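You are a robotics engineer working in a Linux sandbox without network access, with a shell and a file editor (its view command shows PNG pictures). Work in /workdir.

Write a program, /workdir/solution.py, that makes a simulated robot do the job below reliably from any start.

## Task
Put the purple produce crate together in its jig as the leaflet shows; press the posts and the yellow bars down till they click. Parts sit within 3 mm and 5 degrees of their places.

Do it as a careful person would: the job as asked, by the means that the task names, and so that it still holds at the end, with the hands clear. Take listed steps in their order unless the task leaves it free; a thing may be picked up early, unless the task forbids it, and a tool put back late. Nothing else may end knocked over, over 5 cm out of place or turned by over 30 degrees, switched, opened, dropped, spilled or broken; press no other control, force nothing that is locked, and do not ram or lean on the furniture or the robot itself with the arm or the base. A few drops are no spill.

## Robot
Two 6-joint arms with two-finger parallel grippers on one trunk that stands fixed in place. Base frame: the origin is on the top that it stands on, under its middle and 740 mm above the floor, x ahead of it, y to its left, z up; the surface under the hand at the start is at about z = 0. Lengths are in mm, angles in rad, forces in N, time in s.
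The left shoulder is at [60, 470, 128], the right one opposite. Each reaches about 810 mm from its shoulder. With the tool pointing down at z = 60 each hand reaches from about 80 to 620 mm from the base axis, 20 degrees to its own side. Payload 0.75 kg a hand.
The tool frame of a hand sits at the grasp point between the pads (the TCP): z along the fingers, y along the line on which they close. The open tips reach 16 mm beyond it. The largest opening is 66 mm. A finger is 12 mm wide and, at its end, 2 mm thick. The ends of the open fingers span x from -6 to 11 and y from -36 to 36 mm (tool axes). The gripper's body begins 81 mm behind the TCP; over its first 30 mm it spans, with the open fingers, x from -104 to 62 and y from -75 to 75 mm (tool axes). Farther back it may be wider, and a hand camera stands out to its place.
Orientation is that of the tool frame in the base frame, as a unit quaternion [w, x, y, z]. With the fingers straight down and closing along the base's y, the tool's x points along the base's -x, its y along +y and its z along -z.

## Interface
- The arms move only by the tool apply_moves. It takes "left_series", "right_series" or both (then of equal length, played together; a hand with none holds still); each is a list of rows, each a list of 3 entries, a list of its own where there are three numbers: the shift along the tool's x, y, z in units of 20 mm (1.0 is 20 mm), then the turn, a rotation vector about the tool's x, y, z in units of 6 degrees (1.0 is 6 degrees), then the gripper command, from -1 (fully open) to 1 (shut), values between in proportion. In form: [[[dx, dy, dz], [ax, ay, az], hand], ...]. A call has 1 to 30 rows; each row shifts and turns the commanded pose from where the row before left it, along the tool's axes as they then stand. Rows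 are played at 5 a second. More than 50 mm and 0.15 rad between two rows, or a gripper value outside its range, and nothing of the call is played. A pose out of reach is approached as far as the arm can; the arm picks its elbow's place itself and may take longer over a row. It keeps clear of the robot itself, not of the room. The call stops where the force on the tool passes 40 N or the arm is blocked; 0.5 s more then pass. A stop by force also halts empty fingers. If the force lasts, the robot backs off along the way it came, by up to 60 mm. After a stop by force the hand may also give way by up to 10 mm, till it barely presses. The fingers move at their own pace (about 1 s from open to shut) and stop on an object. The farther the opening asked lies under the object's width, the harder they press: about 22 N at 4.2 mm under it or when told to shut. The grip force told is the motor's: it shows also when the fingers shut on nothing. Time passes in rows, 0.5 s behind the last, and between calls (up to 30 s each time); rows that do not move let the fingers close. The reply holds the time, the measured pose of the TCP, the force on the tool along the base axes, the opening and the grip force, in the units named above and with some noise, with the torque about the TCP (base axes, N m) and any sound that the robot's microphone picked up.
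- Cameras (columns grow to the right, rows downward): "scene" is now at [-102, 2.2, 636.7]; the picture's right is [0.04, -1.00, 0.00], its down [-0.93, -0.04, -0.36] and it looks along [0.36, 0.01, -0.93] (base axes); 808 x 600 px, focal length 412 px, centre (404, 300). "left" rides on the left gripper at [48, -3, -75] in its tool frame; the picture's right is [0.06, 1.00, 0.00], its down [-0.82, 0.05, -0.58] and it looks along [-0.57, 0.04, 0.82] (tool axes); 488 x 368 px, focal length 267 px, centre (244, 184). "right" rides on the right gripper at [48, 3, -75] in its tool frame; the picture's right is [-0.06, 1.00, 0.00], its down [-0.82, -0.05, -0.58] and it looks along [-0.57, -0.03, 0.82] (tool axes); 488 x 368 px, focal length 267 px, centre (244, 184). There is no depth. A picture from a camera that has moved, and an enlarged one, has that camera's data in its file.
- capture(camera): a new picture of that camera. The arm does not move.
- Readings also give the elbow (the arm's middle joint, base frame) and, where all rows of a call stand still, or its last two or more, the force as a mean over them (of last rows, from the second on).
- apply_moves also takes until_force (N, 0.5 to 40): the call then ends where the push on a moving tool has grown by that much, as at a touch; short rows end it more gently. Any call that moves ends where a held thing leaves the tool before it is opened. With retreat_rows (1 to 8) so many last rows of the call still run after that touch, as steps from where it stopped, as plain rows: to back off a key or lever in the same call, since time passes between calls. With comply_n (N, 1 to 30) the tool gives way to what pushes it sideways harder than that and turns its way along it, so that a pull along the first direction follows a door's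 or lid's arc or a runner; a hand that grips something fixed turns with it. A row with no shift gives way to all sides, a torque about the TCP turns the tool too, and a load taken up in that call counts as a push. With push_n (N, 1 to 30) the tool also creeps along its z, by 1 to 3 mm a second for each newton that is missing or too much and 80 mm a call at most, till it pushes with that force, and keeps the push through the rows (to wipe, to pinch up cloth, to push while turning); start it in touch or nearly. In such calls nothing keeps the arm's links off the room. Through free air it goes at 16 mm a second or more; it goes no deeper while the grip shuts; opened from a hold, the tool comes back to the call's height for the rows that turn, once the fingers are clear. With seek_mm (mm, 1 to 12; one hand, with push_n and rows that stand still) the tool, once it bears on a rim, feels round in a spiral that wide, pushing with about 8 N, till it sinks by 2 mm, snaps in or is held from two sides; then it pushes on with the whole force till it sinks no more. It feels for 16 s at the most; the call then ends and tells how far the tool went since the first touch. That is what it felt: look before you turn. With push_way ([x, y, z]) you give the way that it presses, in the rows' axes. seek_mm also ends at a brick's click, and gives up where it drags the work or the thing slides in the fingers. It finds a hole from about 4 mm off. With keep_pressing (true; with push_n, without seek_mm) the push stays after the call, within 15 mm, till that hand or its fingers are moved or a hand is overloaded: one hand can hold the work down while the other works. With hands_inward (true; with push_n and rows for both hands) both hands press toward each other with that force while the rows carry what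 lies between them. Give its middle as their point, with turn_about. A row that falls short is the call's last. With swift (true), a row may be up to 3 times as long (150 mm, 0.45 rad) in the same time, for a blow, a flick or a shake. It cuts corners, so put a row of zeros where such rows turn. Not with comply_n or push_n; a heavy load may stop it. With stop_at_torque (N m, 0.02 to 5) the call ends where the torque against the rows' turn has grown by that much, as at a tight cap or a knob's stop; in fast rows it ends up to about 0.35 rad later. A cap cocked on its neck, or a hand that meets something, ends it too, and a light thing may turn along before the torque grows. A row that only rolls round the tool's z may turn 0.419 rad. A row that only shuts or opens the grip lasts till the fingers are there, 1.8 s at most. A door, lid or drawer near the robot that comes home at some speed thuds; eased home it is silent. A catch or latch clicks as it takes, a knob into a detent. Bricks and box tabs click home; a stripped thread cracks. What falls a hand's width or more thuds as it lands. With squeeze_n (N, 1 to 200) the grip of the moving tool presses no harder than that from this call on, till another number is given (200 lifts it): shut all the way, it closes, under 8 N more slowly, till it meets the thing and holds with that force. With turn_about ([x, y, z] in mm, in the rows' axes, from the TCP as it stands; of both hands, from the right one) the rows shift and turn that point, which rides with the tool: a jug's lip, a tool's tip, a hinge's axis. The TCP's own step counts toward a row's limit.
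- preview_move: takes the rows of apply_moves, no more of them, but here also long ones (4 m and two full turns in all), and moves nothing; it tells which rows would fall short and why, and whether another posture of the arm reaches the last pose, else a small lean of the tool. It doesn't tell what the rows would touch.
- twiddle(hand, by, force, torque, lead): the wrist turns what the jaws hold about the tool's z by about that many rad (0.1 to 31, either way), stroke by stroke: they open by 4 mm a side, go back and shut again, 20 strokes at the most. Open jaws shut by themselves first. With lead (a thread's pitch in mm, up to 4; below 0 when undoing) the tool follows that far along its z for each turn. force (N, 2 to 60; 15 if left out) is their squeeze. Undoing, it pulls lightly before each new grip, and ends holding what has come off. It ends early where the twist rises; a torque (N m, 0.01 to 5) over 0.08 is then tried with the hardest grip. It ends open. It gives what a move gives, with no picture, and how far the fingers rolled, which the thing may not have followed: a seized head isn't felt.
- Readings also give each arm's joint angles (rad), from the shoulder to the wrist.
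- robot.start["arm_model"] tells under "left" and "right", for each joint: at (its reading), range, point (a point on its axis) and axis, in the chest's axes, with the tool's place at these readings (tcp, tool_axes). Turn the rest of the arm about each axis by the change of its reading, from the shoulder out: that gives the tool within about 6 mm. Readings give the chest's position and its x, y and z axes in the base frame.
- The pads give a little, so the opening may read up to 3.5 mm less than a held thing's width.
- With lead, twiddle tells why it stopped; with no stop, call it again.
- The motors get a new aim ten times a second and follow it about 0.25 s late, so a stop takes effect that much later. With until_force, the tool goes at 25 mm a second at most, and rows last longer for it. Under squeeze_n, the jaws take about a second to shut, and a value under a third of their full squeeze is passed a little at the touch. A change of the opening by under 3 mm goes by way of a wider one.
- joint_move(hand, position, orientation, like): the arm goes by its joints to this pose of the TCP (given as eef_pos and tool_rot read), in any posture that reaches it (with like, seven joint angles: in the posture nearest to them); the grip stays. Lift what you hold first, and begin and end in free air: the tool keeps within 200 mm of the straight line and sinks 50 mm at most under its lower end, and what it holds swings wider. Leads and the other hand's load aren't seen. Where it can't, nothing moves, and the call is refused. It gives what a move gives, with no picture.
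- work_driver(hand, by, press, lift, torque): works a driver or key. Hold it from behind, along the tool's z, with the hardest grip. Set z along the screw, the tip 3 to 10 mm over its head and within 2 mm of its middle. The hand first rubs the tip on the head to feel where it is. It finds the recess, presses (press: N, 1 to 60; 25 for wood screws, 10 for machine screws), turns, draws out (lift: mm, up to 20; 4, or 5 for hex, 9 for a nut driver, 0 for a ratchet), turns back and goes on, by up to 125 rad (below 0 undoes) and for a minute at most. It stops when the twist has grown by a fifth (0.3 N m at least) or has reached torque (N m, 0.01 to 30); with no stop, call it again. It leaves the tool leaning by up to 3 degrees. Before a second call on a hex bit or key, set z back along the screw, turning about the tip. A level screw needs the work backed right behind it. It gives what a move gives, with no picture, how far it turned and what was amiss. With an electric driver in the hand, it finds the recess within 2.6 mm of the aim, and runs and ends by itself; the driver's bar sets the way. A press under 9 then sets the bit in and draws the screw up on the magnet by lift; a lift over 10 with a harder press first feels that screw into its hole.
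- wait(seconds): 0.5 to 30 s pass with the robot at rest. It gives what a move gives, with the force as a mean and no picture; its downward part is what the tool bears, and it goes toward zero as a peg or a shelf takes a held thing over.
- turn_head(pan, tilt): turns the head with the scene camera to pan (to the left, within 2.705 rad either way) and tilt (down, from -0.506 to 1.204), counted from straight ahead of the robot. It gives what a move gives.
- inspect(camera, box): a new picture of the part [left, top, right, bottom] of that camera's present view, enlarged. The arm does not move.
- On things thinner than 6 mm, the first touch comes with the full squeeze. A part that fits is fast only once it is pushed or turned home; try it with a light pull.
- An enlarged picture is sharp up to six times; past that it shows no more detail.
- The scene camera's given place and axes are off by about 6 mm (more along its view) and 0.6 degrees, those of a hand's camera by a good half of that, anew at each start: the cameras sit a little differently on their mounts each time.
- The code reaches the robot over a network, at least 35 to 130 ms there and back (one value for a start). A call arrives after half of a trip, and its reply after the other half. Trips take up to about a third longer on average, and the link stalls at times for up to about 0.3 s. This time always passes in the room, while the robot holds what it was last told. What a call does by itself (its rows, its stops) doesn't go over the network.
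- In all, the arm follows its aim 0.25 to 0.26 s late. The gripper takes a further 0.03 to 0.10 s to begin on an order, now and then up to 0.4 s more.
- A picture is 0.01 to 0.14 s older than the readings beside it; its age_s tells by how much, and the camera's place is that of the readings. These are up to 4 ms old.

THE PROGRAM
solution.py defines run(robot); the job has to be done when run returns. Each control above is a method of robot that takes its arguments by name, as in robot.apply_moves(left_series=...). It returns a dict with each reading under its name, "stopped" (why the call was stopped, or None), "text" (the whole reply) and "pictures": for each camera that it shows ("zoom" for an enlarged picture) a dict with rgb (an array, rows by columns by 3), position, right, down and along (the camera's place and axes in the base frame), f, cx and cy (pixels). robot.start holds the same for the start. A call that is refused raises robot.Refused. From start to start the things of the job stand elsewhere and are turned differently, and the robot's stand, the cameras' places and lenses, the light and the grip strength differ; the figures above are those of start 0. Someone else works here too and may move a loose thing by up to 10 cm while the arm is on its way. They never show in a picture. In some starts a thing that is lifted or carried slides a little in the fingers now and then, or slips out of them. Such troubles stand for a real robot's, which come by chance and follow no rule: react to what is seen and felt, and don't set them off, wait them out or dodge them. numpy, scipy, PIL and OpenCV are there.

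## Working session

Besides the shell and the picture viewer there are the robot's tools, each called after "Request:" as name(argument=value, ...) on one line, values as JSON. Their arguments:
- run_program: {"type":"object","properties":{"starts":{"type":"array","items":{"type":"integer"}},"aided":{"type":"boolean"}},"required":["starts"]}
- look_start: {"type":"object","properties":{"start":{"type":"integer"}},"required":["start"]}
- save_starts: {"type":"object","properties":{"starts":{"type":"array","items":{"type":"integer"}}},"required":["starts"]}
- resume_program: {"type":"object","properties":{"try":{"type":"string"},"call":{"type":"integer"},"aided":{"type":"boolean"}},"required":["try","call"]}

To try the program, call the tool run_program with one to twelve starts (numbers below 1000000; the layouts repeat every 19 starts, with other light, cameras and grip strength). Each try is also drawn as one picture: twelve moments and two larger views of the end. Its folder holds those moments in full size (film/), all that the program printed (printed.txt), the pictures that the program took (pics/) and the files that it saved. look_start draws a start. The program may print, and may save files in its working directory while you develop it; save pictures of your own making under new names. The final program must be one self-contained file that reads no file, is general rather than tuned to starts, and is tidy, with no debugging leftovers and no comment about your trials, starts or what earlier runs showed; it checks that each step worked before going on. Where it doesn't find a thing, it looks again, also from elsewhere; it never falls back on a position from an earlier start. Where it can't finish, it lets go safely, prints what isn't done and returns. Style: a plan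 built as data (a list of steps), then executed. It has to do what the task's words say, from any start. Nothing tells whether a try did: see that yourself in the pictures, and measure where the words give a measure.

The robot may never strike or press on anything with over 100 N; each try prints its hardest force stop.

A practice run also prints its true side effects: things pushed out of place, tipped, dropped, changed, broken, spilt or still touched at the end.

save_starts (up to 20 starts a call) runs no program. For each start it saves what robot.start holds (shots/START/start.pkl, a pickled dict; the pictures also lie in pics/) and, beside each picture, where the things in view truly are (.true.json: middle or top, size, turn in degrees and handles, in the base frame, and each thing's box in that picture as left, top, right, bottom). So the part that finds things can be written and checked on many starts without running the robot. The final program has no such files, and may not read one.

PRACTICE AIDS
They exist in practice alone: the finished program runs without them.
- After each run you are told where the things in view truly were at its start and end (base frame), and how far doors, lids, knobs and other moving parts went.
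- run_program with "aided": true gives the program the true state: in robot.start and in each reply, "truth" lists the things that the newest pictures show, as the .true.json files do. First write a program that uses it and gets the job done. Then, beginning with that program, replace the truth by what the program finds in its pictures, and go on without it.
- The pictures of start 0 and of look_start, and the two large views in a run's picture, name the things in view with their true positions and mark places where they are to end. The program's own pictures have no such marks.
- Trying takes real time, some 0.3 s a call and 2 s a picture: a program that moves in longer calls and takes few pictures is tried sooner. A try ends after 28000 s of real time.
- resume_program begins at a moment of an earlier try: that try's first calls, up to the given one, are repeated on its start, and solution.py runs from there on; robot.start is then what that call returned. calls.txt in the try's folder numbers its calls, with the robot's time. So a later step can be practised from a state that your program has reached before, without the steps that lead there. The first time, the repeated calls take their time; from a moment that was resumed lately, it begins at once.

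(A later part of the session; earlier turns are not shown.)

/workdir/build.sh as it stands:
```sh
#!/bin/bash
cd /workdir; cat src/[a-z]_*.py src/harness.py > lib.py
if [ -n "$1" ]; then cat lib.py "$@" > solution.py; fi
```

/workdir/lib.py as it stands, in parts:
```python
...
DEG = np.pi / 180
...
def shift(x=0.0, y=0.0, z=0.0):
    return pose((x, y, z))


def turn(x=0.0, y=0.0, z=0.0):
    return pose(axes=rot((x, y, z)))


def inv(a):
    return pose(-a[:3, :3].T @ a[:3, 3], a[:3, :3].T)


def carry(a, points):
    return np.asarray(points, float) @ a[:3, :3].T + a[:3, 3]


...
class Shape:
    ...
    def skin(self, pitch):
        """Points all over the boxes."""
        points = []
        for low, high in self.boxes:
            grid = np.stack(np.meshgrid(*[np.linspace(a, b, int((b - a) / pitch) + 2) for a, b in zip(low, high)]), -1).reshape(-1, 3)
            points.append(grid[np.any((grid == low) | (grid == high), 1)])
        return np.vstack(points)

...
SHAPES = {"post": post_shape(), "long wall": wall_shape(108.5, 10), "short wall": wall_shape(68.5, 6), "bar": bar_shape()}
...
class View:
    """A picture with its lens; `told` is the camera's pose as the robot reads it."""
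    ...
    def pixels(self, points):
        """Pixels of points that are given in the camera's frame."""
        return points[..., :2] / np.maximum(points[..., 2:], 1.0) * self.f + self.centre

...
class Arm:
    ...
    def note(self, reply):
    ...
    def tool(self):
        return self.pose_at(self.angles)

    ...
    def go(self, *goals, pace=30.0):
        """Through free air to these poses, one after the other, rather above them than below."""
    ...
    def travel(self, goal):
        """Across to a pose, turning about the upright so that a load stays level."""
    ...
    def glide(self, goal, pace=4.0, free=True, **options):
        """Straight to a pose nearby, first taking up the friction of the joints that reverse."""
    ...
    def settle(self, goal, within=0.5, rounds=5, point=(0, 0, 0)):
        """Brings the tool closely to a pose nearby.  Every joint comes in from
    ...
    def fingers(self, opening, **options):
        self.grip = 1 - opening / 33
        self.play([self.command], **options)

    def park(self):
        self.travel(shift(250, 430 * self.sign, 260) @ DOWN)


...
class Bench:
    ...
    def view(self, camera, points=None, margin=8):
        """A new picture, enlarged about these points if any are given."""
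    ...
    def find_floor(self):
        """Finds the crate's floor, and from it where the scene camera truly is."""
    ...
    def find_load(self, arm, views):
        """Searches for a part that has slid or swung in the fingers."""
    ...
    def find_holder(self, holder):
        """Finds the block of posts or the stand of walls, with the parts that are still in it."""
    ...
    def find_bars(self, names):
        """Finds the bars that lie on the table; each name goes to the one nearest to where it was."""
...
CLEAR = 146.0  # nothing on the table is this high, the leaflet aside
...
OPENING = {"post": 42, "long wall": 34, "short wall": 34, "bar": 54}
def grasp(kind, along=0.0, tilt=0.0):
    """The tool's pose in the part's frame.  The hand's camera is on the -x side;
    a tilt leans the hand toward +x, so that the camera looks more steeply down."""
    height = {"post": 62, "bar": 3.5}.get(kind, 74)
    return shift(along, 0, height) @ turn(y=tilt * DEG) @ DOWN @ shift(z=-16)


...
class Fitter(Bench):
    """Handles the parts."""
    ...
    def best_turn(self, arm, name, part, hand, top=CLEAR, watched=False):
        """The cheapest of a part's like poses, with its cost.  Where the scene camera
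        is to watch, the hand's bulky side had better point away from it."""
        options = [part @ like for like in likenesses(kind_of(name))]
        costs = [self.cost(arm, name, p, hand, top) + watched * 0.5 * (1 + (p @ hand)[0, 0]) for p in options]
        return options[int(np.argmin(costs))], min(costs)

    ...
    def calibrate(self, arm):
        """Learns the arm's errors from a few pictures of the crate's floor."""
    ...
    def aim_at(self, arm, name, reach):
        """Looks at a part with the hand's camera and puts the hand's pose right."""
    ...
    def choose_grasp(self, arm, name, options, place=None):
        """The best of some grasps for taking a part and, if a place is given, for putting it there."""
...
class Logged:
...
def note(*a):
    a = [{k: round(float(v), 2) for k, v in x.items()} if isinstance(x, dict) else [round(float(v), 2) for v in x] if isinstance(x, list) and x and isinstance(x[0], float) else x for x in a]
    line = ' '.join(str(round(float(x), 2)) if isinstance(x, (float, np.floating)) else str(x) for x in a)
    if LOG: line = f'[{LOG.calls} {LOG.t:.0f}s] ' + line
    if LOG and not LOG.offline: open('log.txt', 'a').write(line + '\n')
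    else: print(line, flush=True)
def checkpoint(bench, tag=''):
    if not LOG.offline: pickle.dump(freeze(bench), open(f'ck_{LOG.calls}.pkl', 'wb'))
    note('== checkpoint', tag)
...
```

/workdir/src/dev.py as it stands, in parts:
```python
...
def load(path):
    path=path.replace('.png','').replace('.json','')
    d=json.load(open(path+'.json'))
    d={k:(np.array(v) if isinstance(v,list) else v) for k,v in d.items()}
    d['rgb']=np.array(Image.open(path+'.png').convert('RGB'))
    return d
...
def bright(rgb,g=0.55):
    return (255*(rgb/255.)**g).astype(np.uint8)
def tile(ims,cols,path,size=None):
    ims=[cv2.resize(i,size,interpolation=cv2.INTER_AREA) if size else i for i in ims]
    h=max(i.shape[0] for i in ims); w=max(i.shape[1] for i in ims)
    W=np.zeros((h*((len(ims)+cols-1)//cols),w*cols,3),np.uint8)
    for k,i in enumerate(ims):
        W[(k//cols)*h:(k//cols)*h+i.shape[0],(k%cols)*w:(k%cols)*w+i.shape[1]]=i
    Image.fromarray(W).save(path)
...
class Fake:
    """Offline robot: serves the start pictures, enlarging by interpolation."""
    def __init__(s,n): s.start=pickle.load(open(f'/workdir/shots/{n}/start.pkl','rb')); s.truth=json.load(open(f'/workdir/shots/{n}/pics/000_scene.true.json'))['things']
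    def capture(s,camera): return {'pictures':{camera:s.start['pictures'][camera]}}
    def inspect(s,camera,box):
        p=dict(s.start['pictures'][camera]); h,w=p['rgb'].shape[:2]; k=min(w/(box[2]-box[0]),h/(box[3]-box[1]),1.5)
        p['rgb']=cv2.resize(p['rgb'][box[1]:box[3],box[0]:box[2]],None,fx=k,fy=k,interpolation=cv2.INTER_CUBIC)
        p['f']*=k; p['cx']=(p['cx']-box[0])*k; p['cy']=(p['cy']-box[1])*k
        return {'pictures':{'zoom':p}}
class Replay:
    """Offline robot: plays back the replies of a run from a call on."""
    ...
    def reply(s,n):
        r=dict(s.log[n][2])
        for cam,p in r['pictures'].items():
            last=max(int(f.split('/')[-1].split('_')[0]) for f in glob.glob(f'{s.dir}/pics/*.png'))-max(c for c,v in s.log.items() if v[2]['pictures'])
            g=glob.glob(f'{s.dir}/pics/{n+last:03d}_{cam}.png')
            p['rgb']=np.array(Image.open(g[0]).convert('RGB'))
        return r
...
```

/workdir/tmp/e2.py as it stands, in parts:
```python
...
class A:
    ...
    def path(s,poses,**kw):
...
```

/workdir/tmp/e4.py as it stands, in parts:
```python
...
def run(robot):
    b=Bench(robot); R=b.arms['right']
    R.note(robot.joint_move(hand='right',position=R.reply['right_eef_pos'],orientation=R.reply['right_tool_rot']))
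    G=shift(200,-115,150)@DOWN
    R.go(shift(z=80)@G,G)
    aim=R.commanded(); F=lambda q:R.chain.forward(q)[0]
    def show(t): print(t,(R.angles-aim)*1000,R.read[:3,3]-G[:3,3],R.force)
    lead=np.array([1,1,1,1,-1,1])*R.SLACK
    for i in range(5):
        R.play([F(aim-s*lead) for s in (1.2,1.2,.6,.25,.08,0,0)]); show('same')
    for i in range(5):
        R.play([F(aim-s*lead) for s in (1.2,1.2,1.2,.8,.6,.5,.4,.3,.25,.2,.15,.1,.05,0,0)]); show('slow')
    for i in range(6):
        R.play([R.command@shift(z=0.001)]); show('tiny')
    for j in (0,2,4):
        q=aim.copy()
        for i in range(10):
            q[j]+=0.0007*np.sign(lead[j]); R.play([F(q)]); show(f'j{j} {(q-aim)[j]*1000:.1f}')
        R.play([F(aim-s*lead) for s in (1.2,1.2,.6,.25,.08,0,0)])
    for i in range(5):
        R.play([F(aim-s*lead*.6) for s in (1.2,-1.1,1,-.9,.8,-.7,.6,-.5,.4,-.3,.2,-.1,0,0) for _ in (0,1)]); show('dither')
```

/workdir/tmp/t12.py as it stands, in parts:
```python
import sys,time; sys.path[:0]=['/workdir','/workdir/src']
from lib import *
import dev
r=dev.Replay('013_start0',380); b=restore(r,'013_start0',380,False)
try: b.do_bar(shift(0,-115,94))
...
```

View /workdir/tmp/a.png

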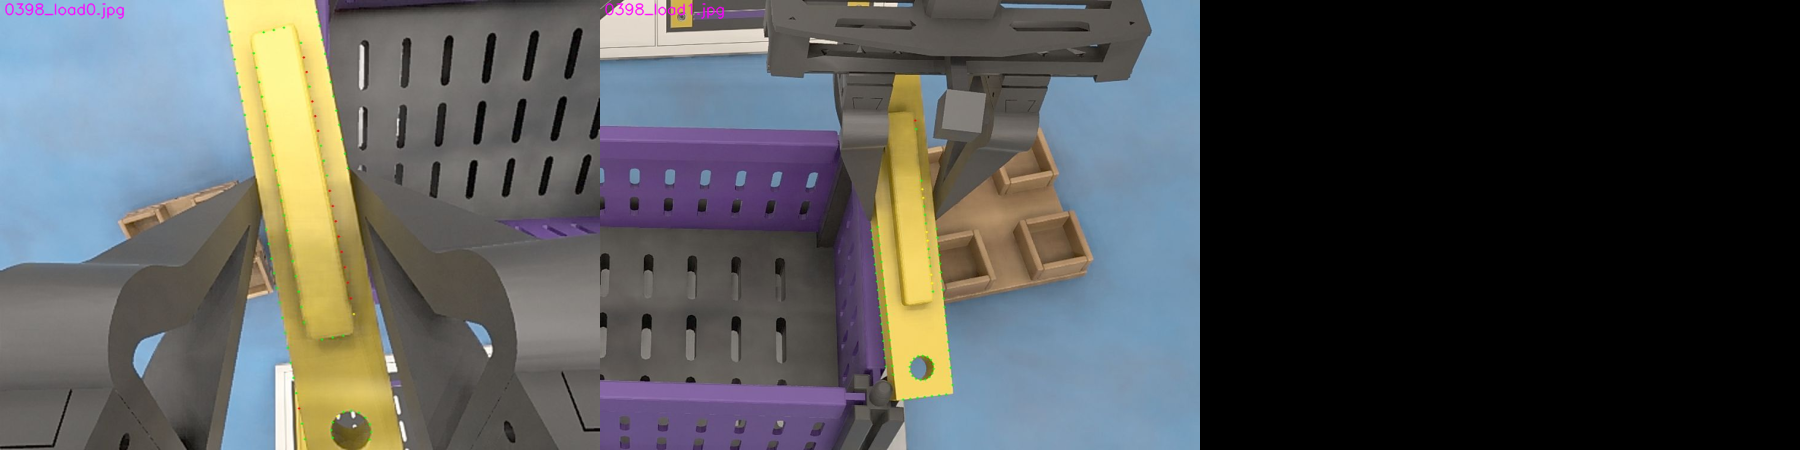

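```bash
cd /workdir; cat > tmp/t13.py <<'E'
import sys,time; sys.path[:0]=['/workdir','/workdir/src']
from lib import *
import dev
for run,cs in (('013_start0',range(386,397)),('013_start0',range(339,344)),('012_start0',range(387,392))):
    r=dev.Replay(run,0)
    for c in cs:
        x=r.log[c][2]
        if 'right_eef_pos' in x: print(c,r.log[c][0],x['right_eef_pos'],x['right_wrist_force'],x['right_torque'],x['right_opening'],x['right_finger_force'],x['right_joint angles'])
r=dev.Replay('013_start0',0)
ims=[dev.bright(r.reply(c)['pictures'][k]['rgb']) for c,k in ((382,'zoom'),(385,'right'),(394,'right'))]
s=dev.load('/workdir/shots/0/pics/000_scene')['rgb']; ims.append(dev.bright(cv2.resize(s[240:440,540:808],None,fx=3,fy=3,interpolation=cv2.INTER_CUBIC),.45))
dev.tile(ims,2,'/workdir/tmp/a.png',(800,600))
E
python3 tmp/t13.py
```

```text
386 apply_moves [119.9, -301.1, 63.8] [0.2, 0.3, 2.6] [-0.08, 0.03, 0.08] 53.9 0.1 [1.321, -0.246, 0.0, 2.447, -0.089, 1.189, -0.403]
387 apply_moves [120.6, -300.8, 20.1] [0.4, 0.6, 2.6] [-0.06, 0.03, 0.05] 53.9 0.0 [1.323, -0.117, 0.0, 2.512, -0.103, 0.998, -0.37]
389 apply_moves [120.0, -302.4, 18.7] [1.5, 0.0, 2.1] [-0.07, 0.05, 0.07] 53.9 0.0 [1.319, -0.117, 0.0, 2.517, -0.098, 0.995, -0.375]
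390 apply_moves [119.5, -304.0, 18.5] [0.8, 0.4, 3.2] [-0.06, 0.09, 0.0] 53.9 0.1 [1.321, -0.117, 0.0, 2.52, -0.099, 0.997, -0.372]
391 apply_moves [119.4, -304.3, 18.2] [-0.5, 0.8, 5.8] [0.02, -0.01, -0.01] 27.1 21.7 [1.321, -0.115, 0.0, 2.52, -0.099, 0.997, -0.372]
392 apply_moves [118.6, -301.3, 46.8] [0.2, -0.6, -7.4] [0.31, -0.07, 0.03] 27.1 22.1 [1.325, -0.206, 0.0, 2.478, -0.089, 1.114, -0.393]
393 apply_moves [118.0, -307.4, 187.9] [0.1, 0.5, -2.5] [0.05, -0.03, -0.06] 27.7 21.9 [1.321, -0.449, 0.0, 2.164, -0.08, 1.674, -0.445]
395 apply_moves [202.2, -124.7, 193.6] [-4.4, -12.3, -3.3] [-0.32, 0.04, 0.61] 28.2 22.5 [1.049, 0.145, 0.0, 1.531, 0.25, 1.621, 1.021]
396 apply_moves [209.5, -123.6, 175.4] [1.4, -5.6, 5.1] [-0.42, 0.26, 0.58] 29.0 21.9 [1.035, 0.154, 0.0, 1.576, 0.244, 1.55, 1.014]
339 apply_moves [21.8, -153.9, 20.6] [1.1, 1.6, 5.9] [-0.13, 0.04, 0.0] 26.9 22.5 [1.674, 0.12, 0.0, 2.173, 0.035, 0.857, 0.367]
340 apply_moves [21.7, -155.4, 46.4] [-0.8, -0.3, -3.9] [0.05, 0.06, 0.06] 26.9 21.5 [1.676, 0.065, 0.0, 2.14, 0.031, 0.955, 0.37]
341 apply_moves [21.2, -157.2, 190.0] [1.0, 0.6, -3.4] [0.09, 0.03, 0.04] 26.9 21.8 [1.676, -0.127, 0.0, 1.843, 0.03, 1.438, 0.374]
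343 apply_moves [202.1, -5.6, 195.6] [-1.8, -8.6, -3.4] [0.04, 0.02, 0.07] 26.9 22.0 [1.264, 0.463, 0.0, 1.023, 0.024, 1.658, 1.26]
387 apply_moves [118.9, -304.6, 18.7] [0.7, 1.3, 1.1] [-0.06, 0.07, 0.01] 53.7 0.1 [1.325, -0.119, 0.0, 2.522, -0.099, 1.0, -0.367]
388 apply_moves [118.6, -305.0, 18.7] [0.6, 2.9, 3.7] [-0.18, -0.06, -0.02] 27.0 21.6 [1.328, -0.119, 0.0, 2.522, -0.103, 1.002, -0.361]
389 apply_moves [117.7, -303.2, 46.5] [0.8, -2.2, -7.2] [0.31, -0.07, -0.1] 27.0 21.7 [1.328, -0.208, 0.0, 2.484, -0.091, 1.117, -0.377]
390 apply_moves [116.2, -308.7, 159.1] [0.1, -0.5, -3.8] [0.09, -0.04, 0.03] 27.3 22.4 [1.328, -0.41, 0.0, 2.239, -0.08, 1.592, -0.435]
391 apply_moves [201.3, -128.7, 157.3] [-4.7, -13.5, -1.6] [-0.49, 0.06, 0.65] 28.8 22.1 [1.045, 0.176, 0.0, 1.616, 0.248, 1.548, 1.007]
```

View /workdir/tmp/a.png

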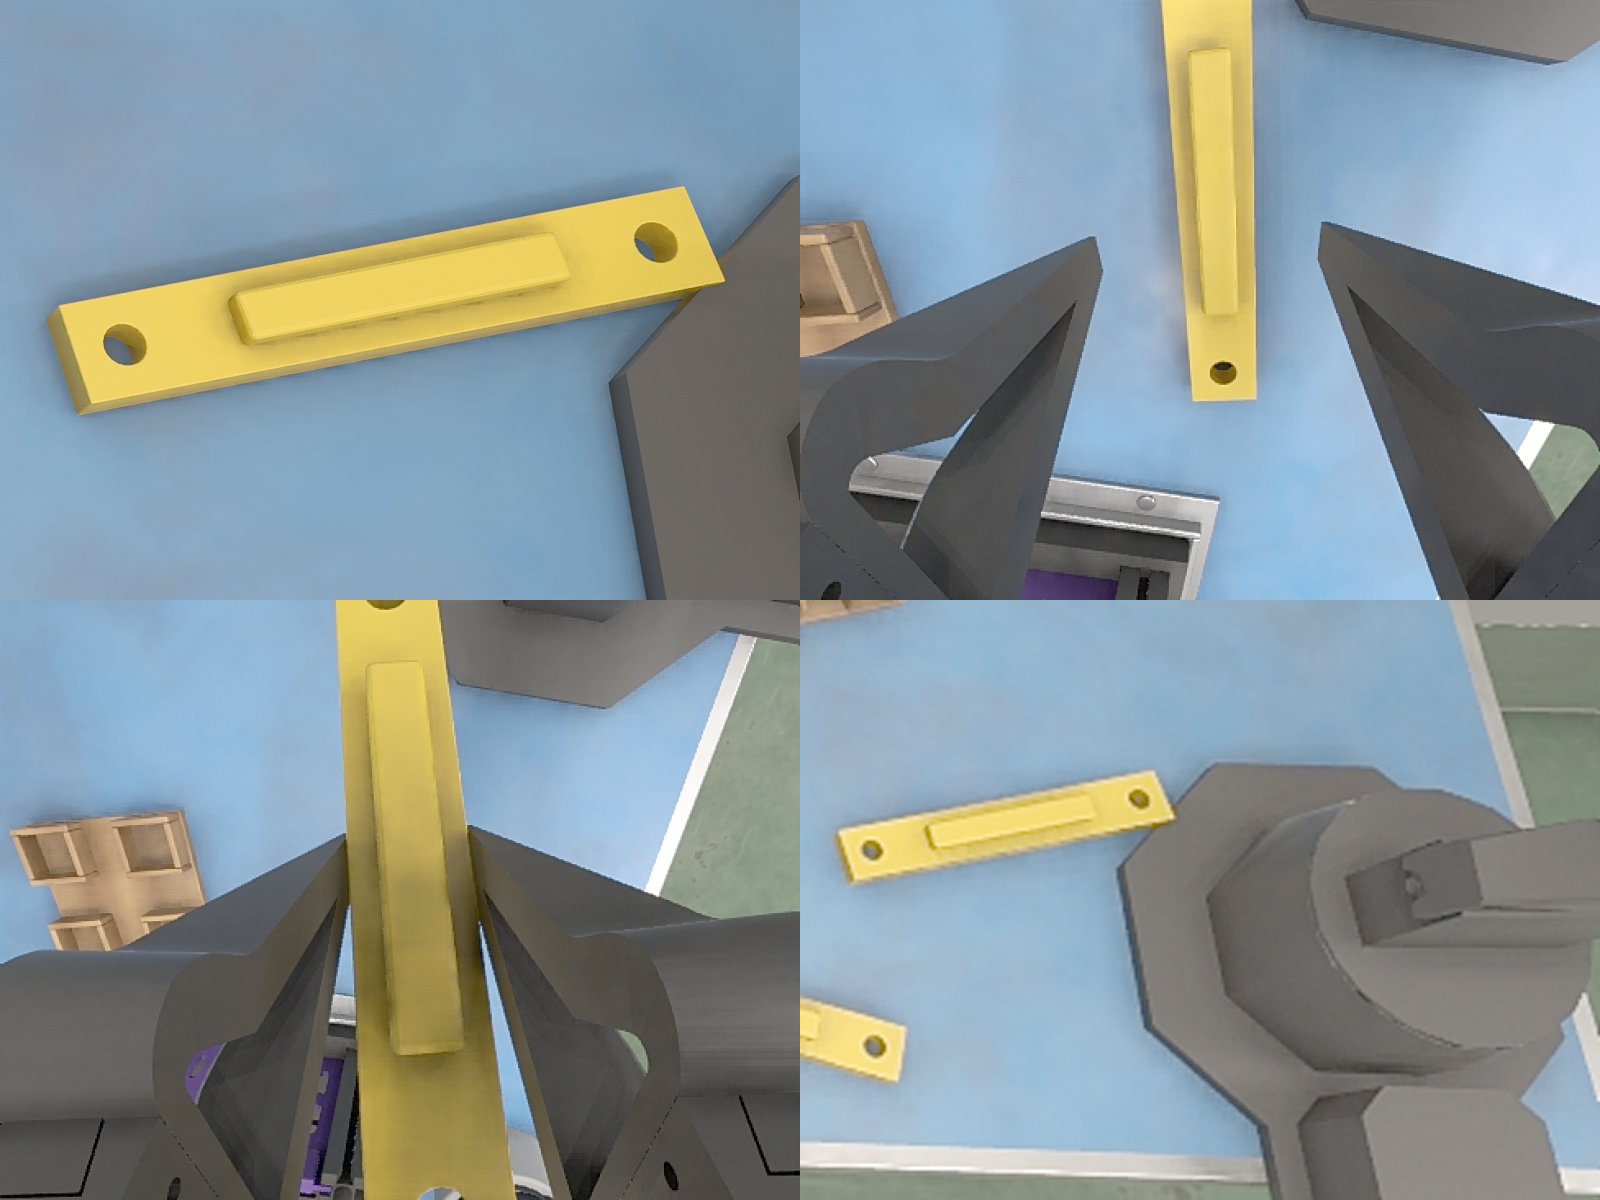

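```bash
cd /workdir; cat > tmp/t14.py <<'E'
import sys,time; sys.path[:0]=['/workdir','/workdir/src']
from lib import *
import dev
for n in range(19):
    t=dev.Fake(n).truth; out=[]
    if n==0: print(t[0])
    for th in t:
        nm=th['name']; k={'long crate wall':'long wall','short crate wall':'short wall','stacking bar':'bar','corner post':'post'}.get(nm)
        if not k: continue
        m=th.get('middle'); yaw=th.get('turn',th.get('turned',th.get('turn_deg',0)))*DEG+(np.pi/2 if k=='bar' else 0)
        P=carry(shift(m[0],m[1],0)@turn(z=yaw),SHAPES[k].skin(3))
        d=min(np.hypot(P[:,0]-60,P[:,1]-470).min(),np.hypot(P[:,0]-60,P[:,1]+470).min()); dp=np.hypot(P[:,0],P[:,1]).min()
        if d<135 or dp<80: out.append(f'{k} ({m[0]:.0f},{m[1]:.0f}) base {d:.0f} pole {dp:.0f}')
    print(n,out)
E
python3 tmp/t14.py
```

```text
{'name': 'long crate wall', 'centre': [215.0, 388.0, 55.0], 'size': [217.0, 10.0, 94.0], 'yaw': 13.0, 'tilt': 3, 'foot_top_z': [8.0, 102.0], 'box': [160, 167, 193, 312]}Traceback (most recent call last):
  File "/workdir/tmp/t14.py", line 11, in <module>
    P=carry(shift(m[0],m[1],0)@turn(z=yaw),SHAPES[k].skin(3))
                  ~^^^
TypeError: 'NoneType' object is not subscriptable
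```

```bash
cd /workdir; sed -i "s/m=th.get('middle'); yaw=.*/m=th['centre']; yaw=th['yaw']*DEG+(np.pi\/2 if th['size'][1]>th['size'][0] else 0)/" tmp/t14.py; python3 tmp/t14.py
```

```text
{'name': 'long crate wall', 'centre': [215.0, 388.0, 55.0], 'size': [217.0, 10.0, 94.0], 'yaw': 13.0, 'tilt': 3, 'foot_top_z': [8.0, 102.0], 'box': [160, 167, 193, 312]}
0 ['long wall (215,388) base 115 pole 378', 'bar (22,-153) base 232 pole 71', 'bar (122,-308) base 99 pole 241']
1 ['bar (109,-314) base 73 pole 248']
2 ['long wall (168,368) base 121 pole 344', 'bar (25,-269) base 115 pole 181', 'bar (124,-257) base 132 pole 206']
3 ['bar (193,-322) base 110 pole 325']
4 ['bar (47,-280) base 101 pole 194', 'bar (115,-257) base 134 pole 192']
5 ['long wall (110,335) base 118 pole 345', 'bar (13,-296) base 91 pole 207', 'bar (99,-252) base 132 pole 191']
6 ['bar (24,-272) base 112 pole 183', 'bar (117,-282) base 107 pole 231']
7 ['bar (132,-273) base 120 pole 225']
8 ['long wall (113,333) base 134 pole 325', 'bar (22,-258) base 127 pole 169', 'bar (89,-304) base 79 pole 227']
9 ['long wall (78,349) base 117 pole 336', 'bar (29,-279) base 104 pole 190', 'bar (97,-306) base 78 pole 233']
10 ['long wall (91,330) base 127 pole 266']
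11 ['bar (128,-320) base 75 pole 266']
12 ['long wall (196,338) base 115 pole 364', 'bar (49,-303) base 78 pole 218']
13 ['long wall (236,348) base 130 pole 378', 'bar (40,-297) base 87 pole 212', 'bar (116,-279) base 113 pole 214']
14 ['long wall (261,369) base 117 pole 432', 'long wall (246,327) base 134 pole 387', 'bar (20,-274) base 111 pole 185']
15 ['bar (3,-268) base 120 pole 178']
16 ['bar (114,-324) base 100 pole 253']
17 ['bar (45,-265) base 115 pole 179']
18 ['long wall (240,314) base 130 pole 390', 'bar (57,-285) base 96 pole 201', 'bar (130,-322) base 78 pole 262']
```

```bash
cd /workdir; cat > tmp/t15.py <<'E'
import sys,time; sys.path[:0]=['/workdir','/workdir/src']
from lib import *
import dev
ims=[]
for n in (1,8,9,11,12,18):
    f=dev.Fake(n); print(n,[(t['centre'],t.get('tilt'),t['foot_top_z']) for t in f.truth if 'bar' in t['name']])
    v=View(f.start['pictures']['scene']); u,w=v.pixels(carry(inv(v.told),(80,-360,0))).astype(int)
    ims.append(dev.bright(cv2.resize(v.rgb[w-70:w+80,u-110:u+90],None,fx=3,fy=3,interpolation=cv2.INTER_CUBIC),.5))
dev.tile(ims,3,'/workdir/tmp/a.png',(600,450))
E
python3 tmp/t15.py
```

```text
1 [([41.0, -240.0, 10.0], 0, [0.0, 20.0]), ([109.0, -314.0, 10.0], 0, [0.0, 20.0])]
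8 [([22.0, -258.0, 10.0], 0, [0.0, 20.0]), ([89.0, -304.0, 10.0], 0, [0.0, 20.0])]
9 [([29.0, -279.0, 10.0], 0, [0.0, 20.0]), ([97.0, -306.0, 10.0], 0, [0.0, 20.0])]
11 [([14.0, -216.0, 10.0], 0, [0.0, 20.0]), ([128.0, -320.0, 10.0], 0, [0.0, 20.0])]
12 [([49.0, -303.0, 10.0], 0, [0.0, 20.0]), ([148.0, -267.0, 10.0], 0, [0.0, 20.0])]
18 [([57.0, -285.0, 10.0], 0, [0.0, 20.0]), ([130.0, -322.0, 10.0], 0, [0.0, 20.0])]
```

View /workdir/tmp/a.png

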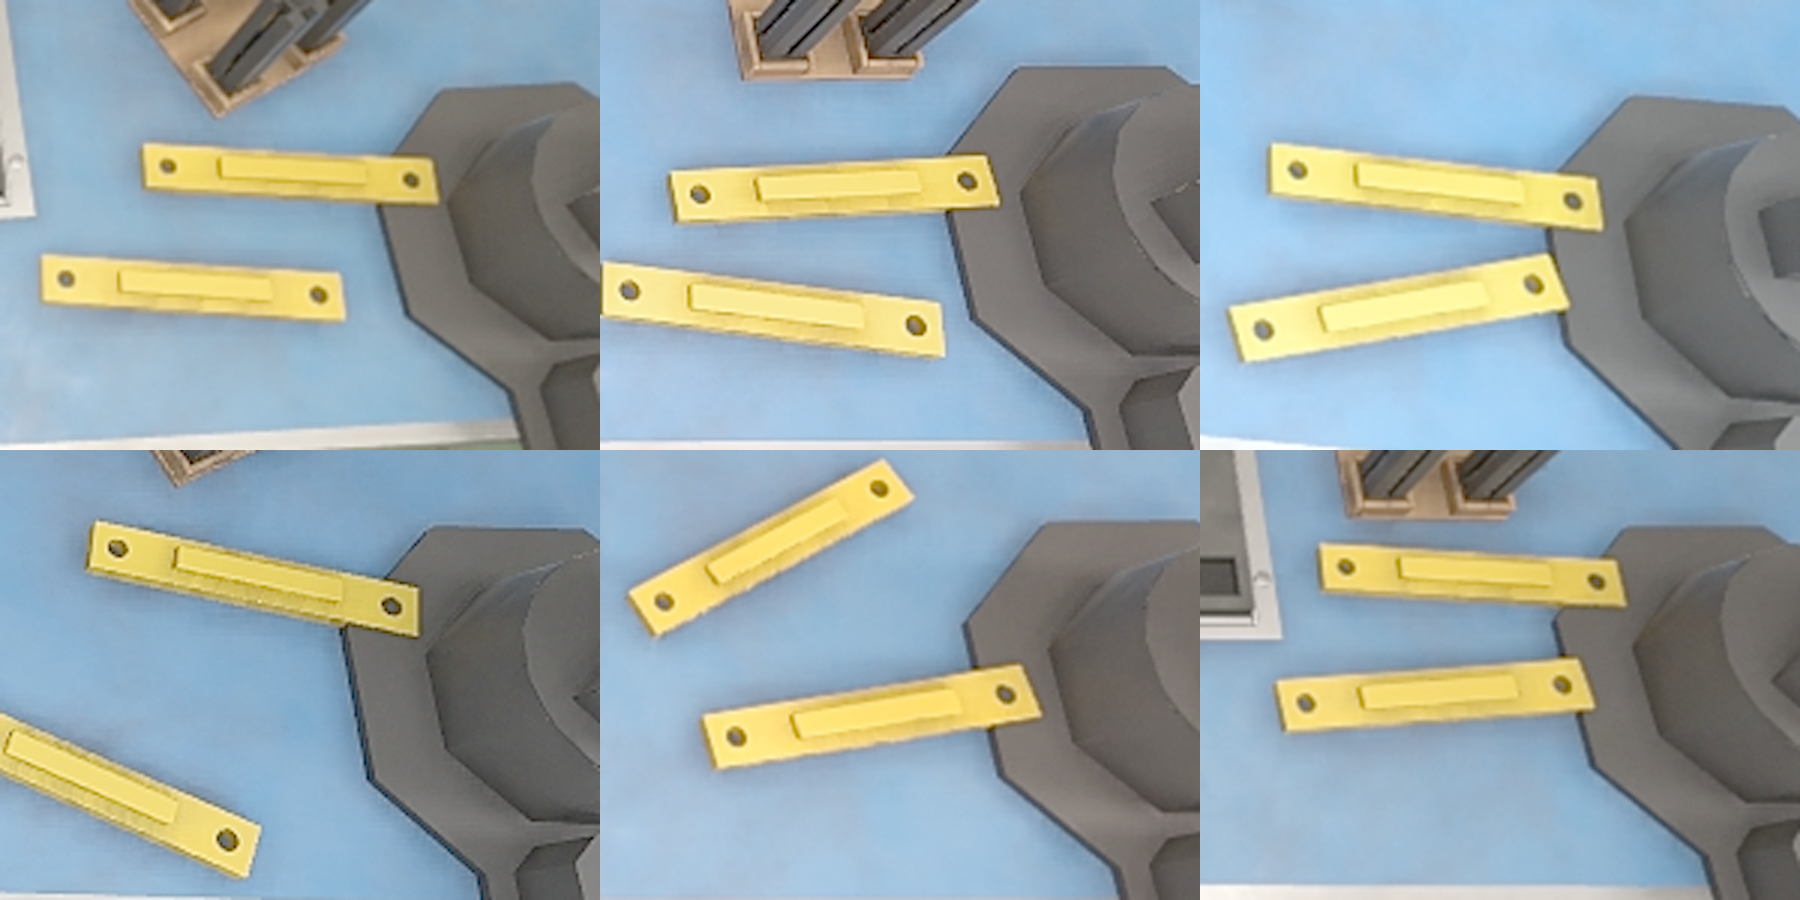

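```bash
cd /workdir; cat > tmp/e10.py <<'E'
def run(robot):
    b=Fitter(Logged(robot)); L,R=b.arms['left'],b.arms['right']
    for a in (L,R): a.park()
    note('floor',b.find_floor(),b.find_holder('stand'),b.find_bars(['bar 1','bar 2']),b.find_holder('block'))
    b.calibrate(R)
    arm=R
    name=min(['bar 1','bar 2'],key=lambda n:np.hypot(*(b.poses[n][:2,3]-(60,-470))))
    hand=grasp('bar',*b.choose_grasp(R,name,[(a,t) for a in (0,15,-15) for t in (0,15,-15)])); kind='bar'; self=b
    self.poses[name] = part = self.best_turn(arm, name, self.poses[name], hand)[0]
    hover=56; arm.grip = 1 - OPENING[kind] / 33
    above = part @ shift(z=hover) @ hand
    arm.travel(shift(z=max(CLEAR + 35 - above[2, 3], 0)) @ above)
    arm.go(above, pace=15)
    self.aim_at(arm, name, 18)
    arm.glide(self.poses[name] @ shift(z=hover - 14) @ hand)
    arm.glide(self.poses[name] @ hand, pace=6)
    self.aim_at(arm, name, 14)
    arm.settle(self.poses[name] @ hand, 1.2, 2)
    arm.fingers(0)
    arm.load, arm.hold = name, inv(arm.tool) @ self.poses[name]
    checkpoint(b)
    part=self.poses[name]
    for z in (3,6,10,15,20,28,40,60,90,130,170):
        arm.glide(part@shift(z=z)@hand,free=False)
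        note('LIFT',z,arm.force,arm.reply['right_torque'],arm.opening)
        if z in (10,28,60,170):
            b.find_load(arm,[('right',b.view('right'))]); p=arm.tool@arm.hold
            note('   ends',carry(p,[(89,0,0),(-89,0,0)]).ravel())
E
./build.sh tmp/e10.py
```

```text
(no output)
```

Request:
run_program(starts=[19,1,11,16])

```text
start 19: the program ran to its end; ended at 72 s after 46 calls; force stops 0; side effects: kd bar is still touched; picture: runs/014_start19/film.png
truly, at the start (base frame, mm): long crate wall middle [215.0, 388.0, 55.0], turned 13.0 degrees; long crate wall middle [224.0, 345.0, 55.0], turned 13.0 degrees; short crate wall middle [234.0, 302.0, 55.0], turned 13.0 degrees; short crate wall middle [243.0, 259.0, 55.0], turned 13.0 degrees; corner post middle [258.0, -189.0, 67.0], turned -76.0 degrees; corner post middle [319.0, -175.0, 67.0], turned -76.0 degrees; corner post middle [273.0, -250.0, 67.0], turned -76.0 degrees; corner post middle [333.0, -235.0, 67.0], turned -76.0 degrees; stacking bar middle [22.0, -153.0, 10.0], turned -15.0 degrees; stacking bar middle [122.0, -308.0, 10.0], turned 13.0 degrees; leaflet middle [507.0, 56.0, 133.0], turned -86.0 degrees; crate floor middle [199.0, 0.0, 14.0], turned -90.0 degrees; wall stand middle [229.0, 326.0, 15.0], turned -77.0 degrees; post block middle [296.0, -212.0, 10.0], turned -76.0 degrees
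truly, at the end (base frame, mm): long crate wall middle [215.0, 388.0, 55.0], turned 13.0 degrees; long crate wall middle [224.0, 345.0, 55.0], turned 13.0 degrees; short crate wall middle [234.0, 302.0, 55.0], turned 13.0 degrees; short crate wall middle [243.0, 259.0, 55.0], turned 13.0 degrees; corner post middle [258.0, -189.0, 67.0], turned -76.0 degrees; corner post middle [319.0, -175.0, 67.0], turned -76.0 degrees; corner post middle [273.0, -250.0, 67.0], turned -76.0 degrees; corner post middle [333.0, -235.0, 67.0], turned -76.0 degrees; stacking bar middle [22.0, -153.0, 10.0], turned -15.0 degrees; stacking bar middle [122.0, -307.0, 177.0], turned 13.0 degrees; post block middle [296.0, -212.0, 10.0], turned -76.0 degrees; wall stand middle [229.0, 326.0, 15.0], turned -77.0 degrees; crate floor middle [199.0, 0.0, 14.0], turned -90.0 degrees

start 1: the program crashed; ended at 48 s after 29 calls; force stops 2, the hardest at 61 N; side effects: kd post is still touched; picture: runs/014_start1/film.png
truly, at the start (base frame, mm): long crate wall middle [153.0, 340.0, 55.0], turned 21.0 degrees; long crate wall middle [169.0, 299.0, 55.0], turned 21.0 degrees; short crate wall middle [186.0, 258.0, 55.0], turned 21.0 degrees; short crate wall middle [202.0, 217.0, 55.0], turned 21.0 degrees; corner post middle [177.0, -289.0, 67.0], turned -64.0 degrees; corner post middle [232.0, -262.0, 67.0], turned -64.0 degrees; corner post middle [204.0, -345.0, 67.0], turned -64.0 degrees; corner post middle [259.0, -318.0, 67.0], turned -64.0 degrees; stacking bar middle [41.0, -240.0, 10.0], turned -7.0 degrees; stacking bar middle [109.0, -314.0, 10.0], turned -7.0 degrees; leaflet middle [468.0, -96.0, 133.0], turned -81.0 degrees; crate floor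 middle [199.0, 0.0, 14.0], turned -90.0 degrees; post block middle [218.0, -304.0, 10.0], turned -64.0 degrees; wall stand middle [176.0, 281.0, 15.0], turned -69.0 degrees
truly, at the end (base frame, mm): long crate wall middle [153.0, 340.0, 55.0], turned 21.0 degrees; long crate wall middle [169.0, 299.0, 55.0], turned 21.0 degrees; short crate wall middle [186.0, 258.0, 55.0], turned 21.0 degrees; short crate wall middle [202.0, 217.0, 55.0], turned 21.0 degrees; corner post middle [181.0, -280.0, 68.0], turned -64.0 degrees; corner post middle [233.0, -262.0, 67.0], turned -64.0 degrees; corner post middle [204.0, -345.0, 67.0], turned -64.0 degrees; corner post middle [260.0, -318.0, 67.0], turned -64.0 degrees; stacking bar middle [41.0, -240.0, 10.0], turned -7.0 degrees; stacking bar middle [109.0, -314.0, 10.0], turned -7.0 degrees; post block middle [218.0, -304.0, 10.0], turned -64.0 degrees; crate floor middle [199.0, 0.0, 14.0], turned -90.0 degrees; wall stand middle [176.0, 281.0, 15.0], turned -69.0 degrees; leaflet middle [468.0, -96.0, 133.0], turned -81.0 degrees
Traceback (most recent call last):
  File "solution.py", line 1492, in run
    arm.settle(self.poses[name] @ hand, 1.2, 2)
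    ~~~~~~~~~~^^^^^^^^^^^^^^^^^^^^^^^^^^^^^^^^^
  File "solution.py", line 791, in settle
    raise Trouble(stopped)
<run_path>.Trouble: stopped in row 4 (right hand): the force on the tool passed its limit at 61 N (the readings are from after the stop); the commanded pose is now the measured one

start 11: the program ran to its end; ended at 70 s after 45 calls; force stops 0; side effects: kd bar is still touched; picture: runs/014_start11/film.png
truly, at the start (base frame, mm): long crate wall middle [231.0, 382.0, 55.0], turned 29.0 degrees; long crate wall middle [253.0, 343.0, 55.0], turned 29.0 degrees; short crate wall middle [274.0, 305.0, 55.0], turned 29.0 degrees; short crate wall middle [295.0, 266.0, 55.0], turned 29.0 degrees; corner post middle [211.0, -297.0, 67.0], turned -63.0 degrees; corner post middle [266.0, -269.0, 67.0], turned -63.0 degrees; corner post middle [239.0, -352.0, 67.0], turned -63.0 degrees; corner post middle [294.0, -324.0, 67.0], turned -63.0 degrees; stacking bar middle [14.0, -216.0, 10.0], turned -23.0 degrees; stacking bar middle [128.0, -320.0, 10.0], turned -12.0 degrees; leaflet middle [454.0, -66.0, 133.0], turned -95.0 degrees; post block middle [252.0, -310.0, 10.0], turned -63.0 degrees; crate floor middle [199.0, 0.0, 14.0], turned -90.0 degrees; wall stand middle [262.0, 326.0, 15.0], turned -61.0 degrees
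truly, at the end (base frame, mm): long crate wall middle [231.0, 382.0, 55.0], turned 29.0 degrees; long crate wall middle [253.0, 343.0, 55.0], turned 29.0 degrees; short crate wall middle [274.0, 305.0, 55.0], turned 29.0 degrees; short crate wall middle [295.0, 266.0, 55.0], turned 29.0 degrees; corner post middle [211.0, -297.0, 67.0], turned -63.0 degrees; corner post middle [266.0, -269.0, 67.0], turned -63.0 degrees; corner post middle [239.0, -352.0, 67.0], turned -63.0 degrees; corner post middle [294.0, -324.0, 67.0], turned -63.0 degrees; stacking bar middle [14.0, -216.0, 10.0], turned -23.0 degrees; stacking bar middle [125.0, -331.0, 188.0], turned -12.0 degrees; post block middle [252.0, -310.0, 10.0], turned -63.0 degrees; wall stand middle [262.0, 326.0, 15.0], turned -61.0 degrees; crate floor middle [199.0, 0.0, 14.0], turned -90.0 degrees; leaflet middle [454.0, -66.0, 133.0], turned -95.0 degrees

start 16: the program ran to its end; ended at 73 s after 45 calls; force stops 0; side effects: kd bar is still touched; picture: runs/014_start16/film.png
truly, at the start (base frame, mm): long crate wall middle [242.0, 354.0, 55.0], turned 15.0 degrees; long crate wall middle [253.0, 312.0, 55.0], turned 15.0 degrees; short crate wall middle [265.0, 269.0, 55.0], turned 15.0 degrees; short crate wall middle [276.0, 227.0, 55.0], turned 15.0 degrees; corner post middle [264.0, -175.0, 67.0], turned -91.0 degrees; corner post middle [326.0, -176.0, 67.0], turned -91.0 degrees; corner post middle [263.0, -237.0, 67.0], turned -91.0 degrees; corner post middle [325.0, -238.0, 67.0], turned -91.0 degrees; stacking bar middle [2.0, -250.0, 10.0], turned 7.0 degrees; stacking bar middle [114.0, -324.0, 10.0], turned 26.0 degrees; leaflet middle [483.0, -129.0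, 133.0], turned -84.0 degrees; post block middle [295.0, -207.0, 10.0], turned -91.0 degrees; crate floor middle [199.0, 0.0, 14.0], turned -90.0 degrees; wall stand middle [258.0, 293.0, 15.0], turned -75.0 degrees
truly, at the end (base frame, mm): long crate wall middle [242.0, 354.0, 55.0], turned 15.0 degrees; long crate wall middle [253.0, 312.0, 55.0], turned 15.0 degrees; short crate wall middle [265.0, 269.0, 55.0], turned 15.0 degrees; short crate wall middle [276.0, 227.0, 55.0], turned 15.0 degrees; corner post middle [264.0, -175.0, 67.0], turned -91.0 degrees; corner post middle [326.0, -176.0, 67.0], turned -91.0 degrees; corner post middle [263.0, -237.0, 67.0], turned -91.0 degrees; corner post middle [325.0, -238.0, 67.0], turned -91.0 degrees; stacking bar middle [2.0, -250.0, 10.0], turned 7.0 degrees; stacking bar middle [110.0, -324.0, 165.0], turned 24.0 degrees; wall stand middle [258.0, 293.0, 15.0], turned -75.0 degrees; post block middle [295.0, -207.0, 10.0], turned -91.0 degrees; crate floor middle [199.0, 0.0, 14.0], turned -90.0 degrees; leaflet middle [483.0, -129.0, 133.0], turned -84.0 degrees
```

```bash
cd /workdir; for s in 19 11 16; do echo == $s; grep -E 'choose|LIFT|ends|find_load|said' runs/014_start$s/log.txt | cut -c1-200; done; tail -12 runs/014_start1/log.txt | cut -c1-250
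```

```text
== 19
[22 35s] choose bar 2 [(0, 0), (0, 15), (0, -15), (15, 0), (15, 15), (15, -15), (-15, 0), (-15, 15), (-15, -15)] [1.07, 0.26, 1.92, 0.79, 0.62, 2.16, 1.62, 0.63, 2.48]
[32 53s] LIFT 3 [ 0.4 -1.7 -3.3] [0.08, -0.01, -0.07] 26.8
[33 54s] LIFT 6 [-1.2  2.4 -3.3] [0.04, -0.05, -0.07] 26.8
[34 55s] LIFT 10 [ 0.5  2.9 -2. ] [0.1, -0.01, -0.01] 26.8
[35 55s] find_load bar 2 [0.79, 0.82, 0.69, 0.82] [ 0.54  0.64 -0.17  0.69  0.54 -0.13]
[35 55s]    ends [ 101.75 -224.26    9.12  141.1  -397.85    8.94]
[36 57s] LIFT 15 [-1.1 -1.  -2.9] [0.1, -0.05, -0.08] 26.8
[37 58s] LIFT 20 [ 0.8 -0.3 -4.3] [0.1, -0.04, 0.06] 26.8
[38 59s] LIFT 28 [ 0.8 -1.6 -7.2] [0.34, 0.01, 0.08] 26.8
[39 59s] find_load bar 2 [0.84, 0.84, 0.76, 0.78] [ 0.62 -0.06 -0.33 -0.3  -2.26  0.25]
[39 59s]    ends [ 100.12 -223.97   29.52  139.47 -397.42   22.57]
[40 62s] LIFT 40 [-0.2 -0.5 -7.4] [0.34, -0.04, -0.02] 26.8
[41 64s] LIFT 60 [ 4.5  0.7 -7.5] [0.41, -0.28, 0.48] 27.1
[42 64s] find_load bar 2 [0.61, 0.54, 0.67, 0.57] [  3.35   0.29  -2.36  -0.39 -20.19   2.18]
[42 64s]    ends [ 102.38 -229.17   91.67  149.12 -386.73   23.3 ]
[43 67s] LIFT 90 [ 4.1  1.1 -5.7] [0.35, -0.25, 0.41] 27.2
[44 70s] LIFT 130 [-0.3  0.3 -2.9] [0.07, -0.07, -0.06] 27.1
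[45 72s] LIFT 170 [-0.2  0.8 -3.5] [0.1, -0.03, -0.06] 27.1
[46 72s] find_load bar 2 [0.77, 0.78, 0.66, 0.73] [ 0.09 -0.45  1.93 -1.63 -6.24 -1.08]
[46 72s]    ends [ 101.14 -232.7   210.26  139.25 -384.11  124.79]
== 11
[22 35s] choose bar 2 [(0, 0), (0, 15), (0, -15), (15, 0), (15, 15), (15, -15), (-15, 0), (-15, 15), (-15, -15)] [8.73, 11.8, 72.63, 12.38, 11.55, 33.12, 4.78, 10.94, 128.89]
[31 49s] LIFT 3 [-1.   0.9 -4.2] [0.02, -0.06, -0.02] 27.0
[32 50s] LIFT 6 [-1.   0.2 -5.2] [0.08, -0.01, -0.06] 27.0
[33 52s] LIFT 10 [-0.2  0.  -4.9] [0.06, -0.06, -0.06] 27.0
[34 52s] find_load bar 2 [0.8, 0.81, 0.72, 0.8] [-0.48  0.15 -0.07 -0.16 -0.29  0.07]
[34 52s]    ends [ 143.19 -236.56   11.96  107.32 -410.9    10.14]
[35 54s] LIFT 15 [-1.3  0.1 -4.9] [0.04, -0.07, -0.01] 27.0
[36 55s] LIFT 20 [-1.1  0.2 -3.7] [0.07, -0.01, -0.02] 27.0
[37 56s] LIFT 28 [ 1.4  0.4 -6.9] [0.16, -0.05, 0.07] 27.0
[38 56s] find_load bar 2 [0.79, 0.76, 0.79, 0.69] [ 2.46  0.08  0.63 -0.05 -5.08  0.23]
[38 56s]    ends [ 143.5  -236.21   36.38  108.51 -409.88   19.15]
[39 58s] LIFT 40 [ -1.3  -1.4 -10. ] [0.32, -0.04, -0.04] 26.9
[40 60s] LIFT 60 [-1.   0.  -5.3] [0.14, -0.07, -0.03] 27.0
[41 60s] find_load bar 2 [0.59, 0.47, 0.5, 0.34] [  3.2   -0.19   7.15  -0.09 -30.53  -0.34]
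[41 60s]    ends [ 142.33 -249.46  119.49  112.24 -390.77   15.5 ]
[42 63s] LIFT 90 [ -1.5  -2.8 -14.7] [0.22, 0.03, -0.08] 27.0
[43 66s] LIFT 130 [-0.2  0.6 -3.8] [0.03, -0.06, -0.06] 27.0
[44 70s] LIFT 170 [-1.1 -0.9 -3.9] [0.07, 0.0, -0.09] 27.0
[45 70s] find_load bar 2 [0.87, 0.72, 0.72, 0.81] [  0.98  -0.08   2.71  -0.44 -24.93  -0.1 ]
[45 70s]    ends [ 135.67 -279.06  257.43  117.46 -364.85  102.5 ]
== 16
[22 37s] choose bar 2 [(0, 0), (0, 15), (0, -15), (15, 0), (15, 15), (15, -15), (-15, 0), (-15, 15), (-15, -15)] [40.7, 13.28, 14.35, 15.43, 1.49, 39.48, 15.79, 38.6, 2.73]
[31 52s] LIFT 3 [ 0.8  3.6 -2.1] [0.09, -0.05, -0.01] 27.2
[32 54s] LIFT 6 [-0.1 -0.4 -4.2] [0.11, -0.05, -0.04] 27.2
[33 55s] LIFT 10 [ 0.3  0.  -4.9] [0.1, -0.05, -0.03] 27.2
[34 55s] find_load bar 2 [0.87, 0.88, 0.62, 0.86] [ 0.78 -0.09 -0.37 -0.07  0.33 -0.11]
[34 55s]    ends [  76.04 -260.85    9.55  154.05 -420.84   10.37]
[35 57s] LIFT 15 [-0.7  0.1 -4.9] [0.11, -0.05, -0.02] 27.2
[36 58s] LIFT 20 [-1.   0.2 -4.2] [0.05, -0.07, -0.05] 27.2
[37 59s] LIFT 28 [-1.8 -0.4 -6.5] [0.25, 0.03, -0.09] 27.2
[38 59s] find_load bar 2 [0.87, 0.89, 0.61, 0.87] [ 0.28 -0.2  -1.34 -0.38 -3.64  0.46]
[38 59s]    ends [  75.54 -261.98   30.96  154.2  -421.28   20.12]
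[39 62s] LIFT 40 [ 0.3  0.9 -6.6] [0.27, 0.03, 0.08] 27.2
[40 64s] LIFT 60 [ 2.8  0.8 -5.4] [0.36, -0.08, 0.25] 27.3
[41 64s] find_load bar 2 [0.89, 0.9, 0.8, 0.63] [  3.47  -1.02  -5.71  -1.81 -18.75   2.07]
[41 64s]    ends [  75.78 -265.74   85.83  158.69 -407.96   18.12]
[42 67s] LIFT 90 [ 2.3  1.8 -6.5] [0.35, -0.24, 0.28] 27.6
[43 70s] LIFT 130 [ 2.1  1.8 -5.1] [0.28, -0.12, 0.09] 27.3
[44 73s] LIFT 170 [-0.8  0.  -3.2] [0.1, -0.05, -0.08] 27.2
[45 73s] find_load bar 2 [0.82, 0.65, 0.7, 0.57] [  5.28   0.79  -8.48  -1.5  -24.59  -3.07]
[45 73s]    ends [  80.28 -278.88  221.14  135.03 -386.57   90.41]
[20 33s]    go [-1.65  3.68  2.33]
[21 33s] find_hand right 0.87 [ 0.56 -0.36 -0.69  0.11 -0.04 -0.05]
[22 37s]    go [-2.42  0.8   1.48]
[22 37s] choose bar 2 [(0, 0), (0, 15), (0, -15), (15, 0), (15, 15), (15, -15), (-15, 0), (-15, 15), (-15, -15)] [10.63, 9.77, 82.49, 9.89, 9.45, 38.54, 9.6, 9.6, 145.06]
[23 41s]    go [-0.1  -0.5   4.96]
[24 43s]    go [0.59 5.52 6.55]
[25 43s] aim_at bar 2 {'bar 2': 0.83} tool [ 0.3   2.07  0.44 -0.17  0.05  0.03] part [ 0.06 -0.09  0.01  0.02 -0.06  0.04]
[26 45s]    glide [-1.57 -0.31 -2.71] [ 0.46 -0.67  0.02] [0 1 1 0 0 0] [ -8.46   3.61   3.36   4.8   -4.74 -12.41] [-2.5 -1.1 12.2]
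[27 47s]    said stops so far: 1, the hardest at 55 N | stopped in row 5 (right hand): the force on the tool passed its limit at 55 N (the readings are from after the stop); the commanded pose is now the measured one
[27 47s]    glide [  0.23  -1.77 -44.68] [ 1.46 -3.25 -0.41] [0 1 1 8 0 8] [ -19.65  129.65   69.45   19.23 -144.47  -17.93] [-1.3 -0.1  3.8]
[28 47s] aim_at bar 2 {'bar 2': 0.8} tool [ 0.45  0.23 -0.04 -0.03  0.08  0.03] part [ 0.05 -0.03 -0.    0.   -0.06  0.1 ]
[29 48s]    said stops so far: 2, the hardest at 61 N | stopped in row 4 (right hand): the force on the tool passed its limit at 61 N (the readings are from after the stop); the commanded pose is now the measured one
```

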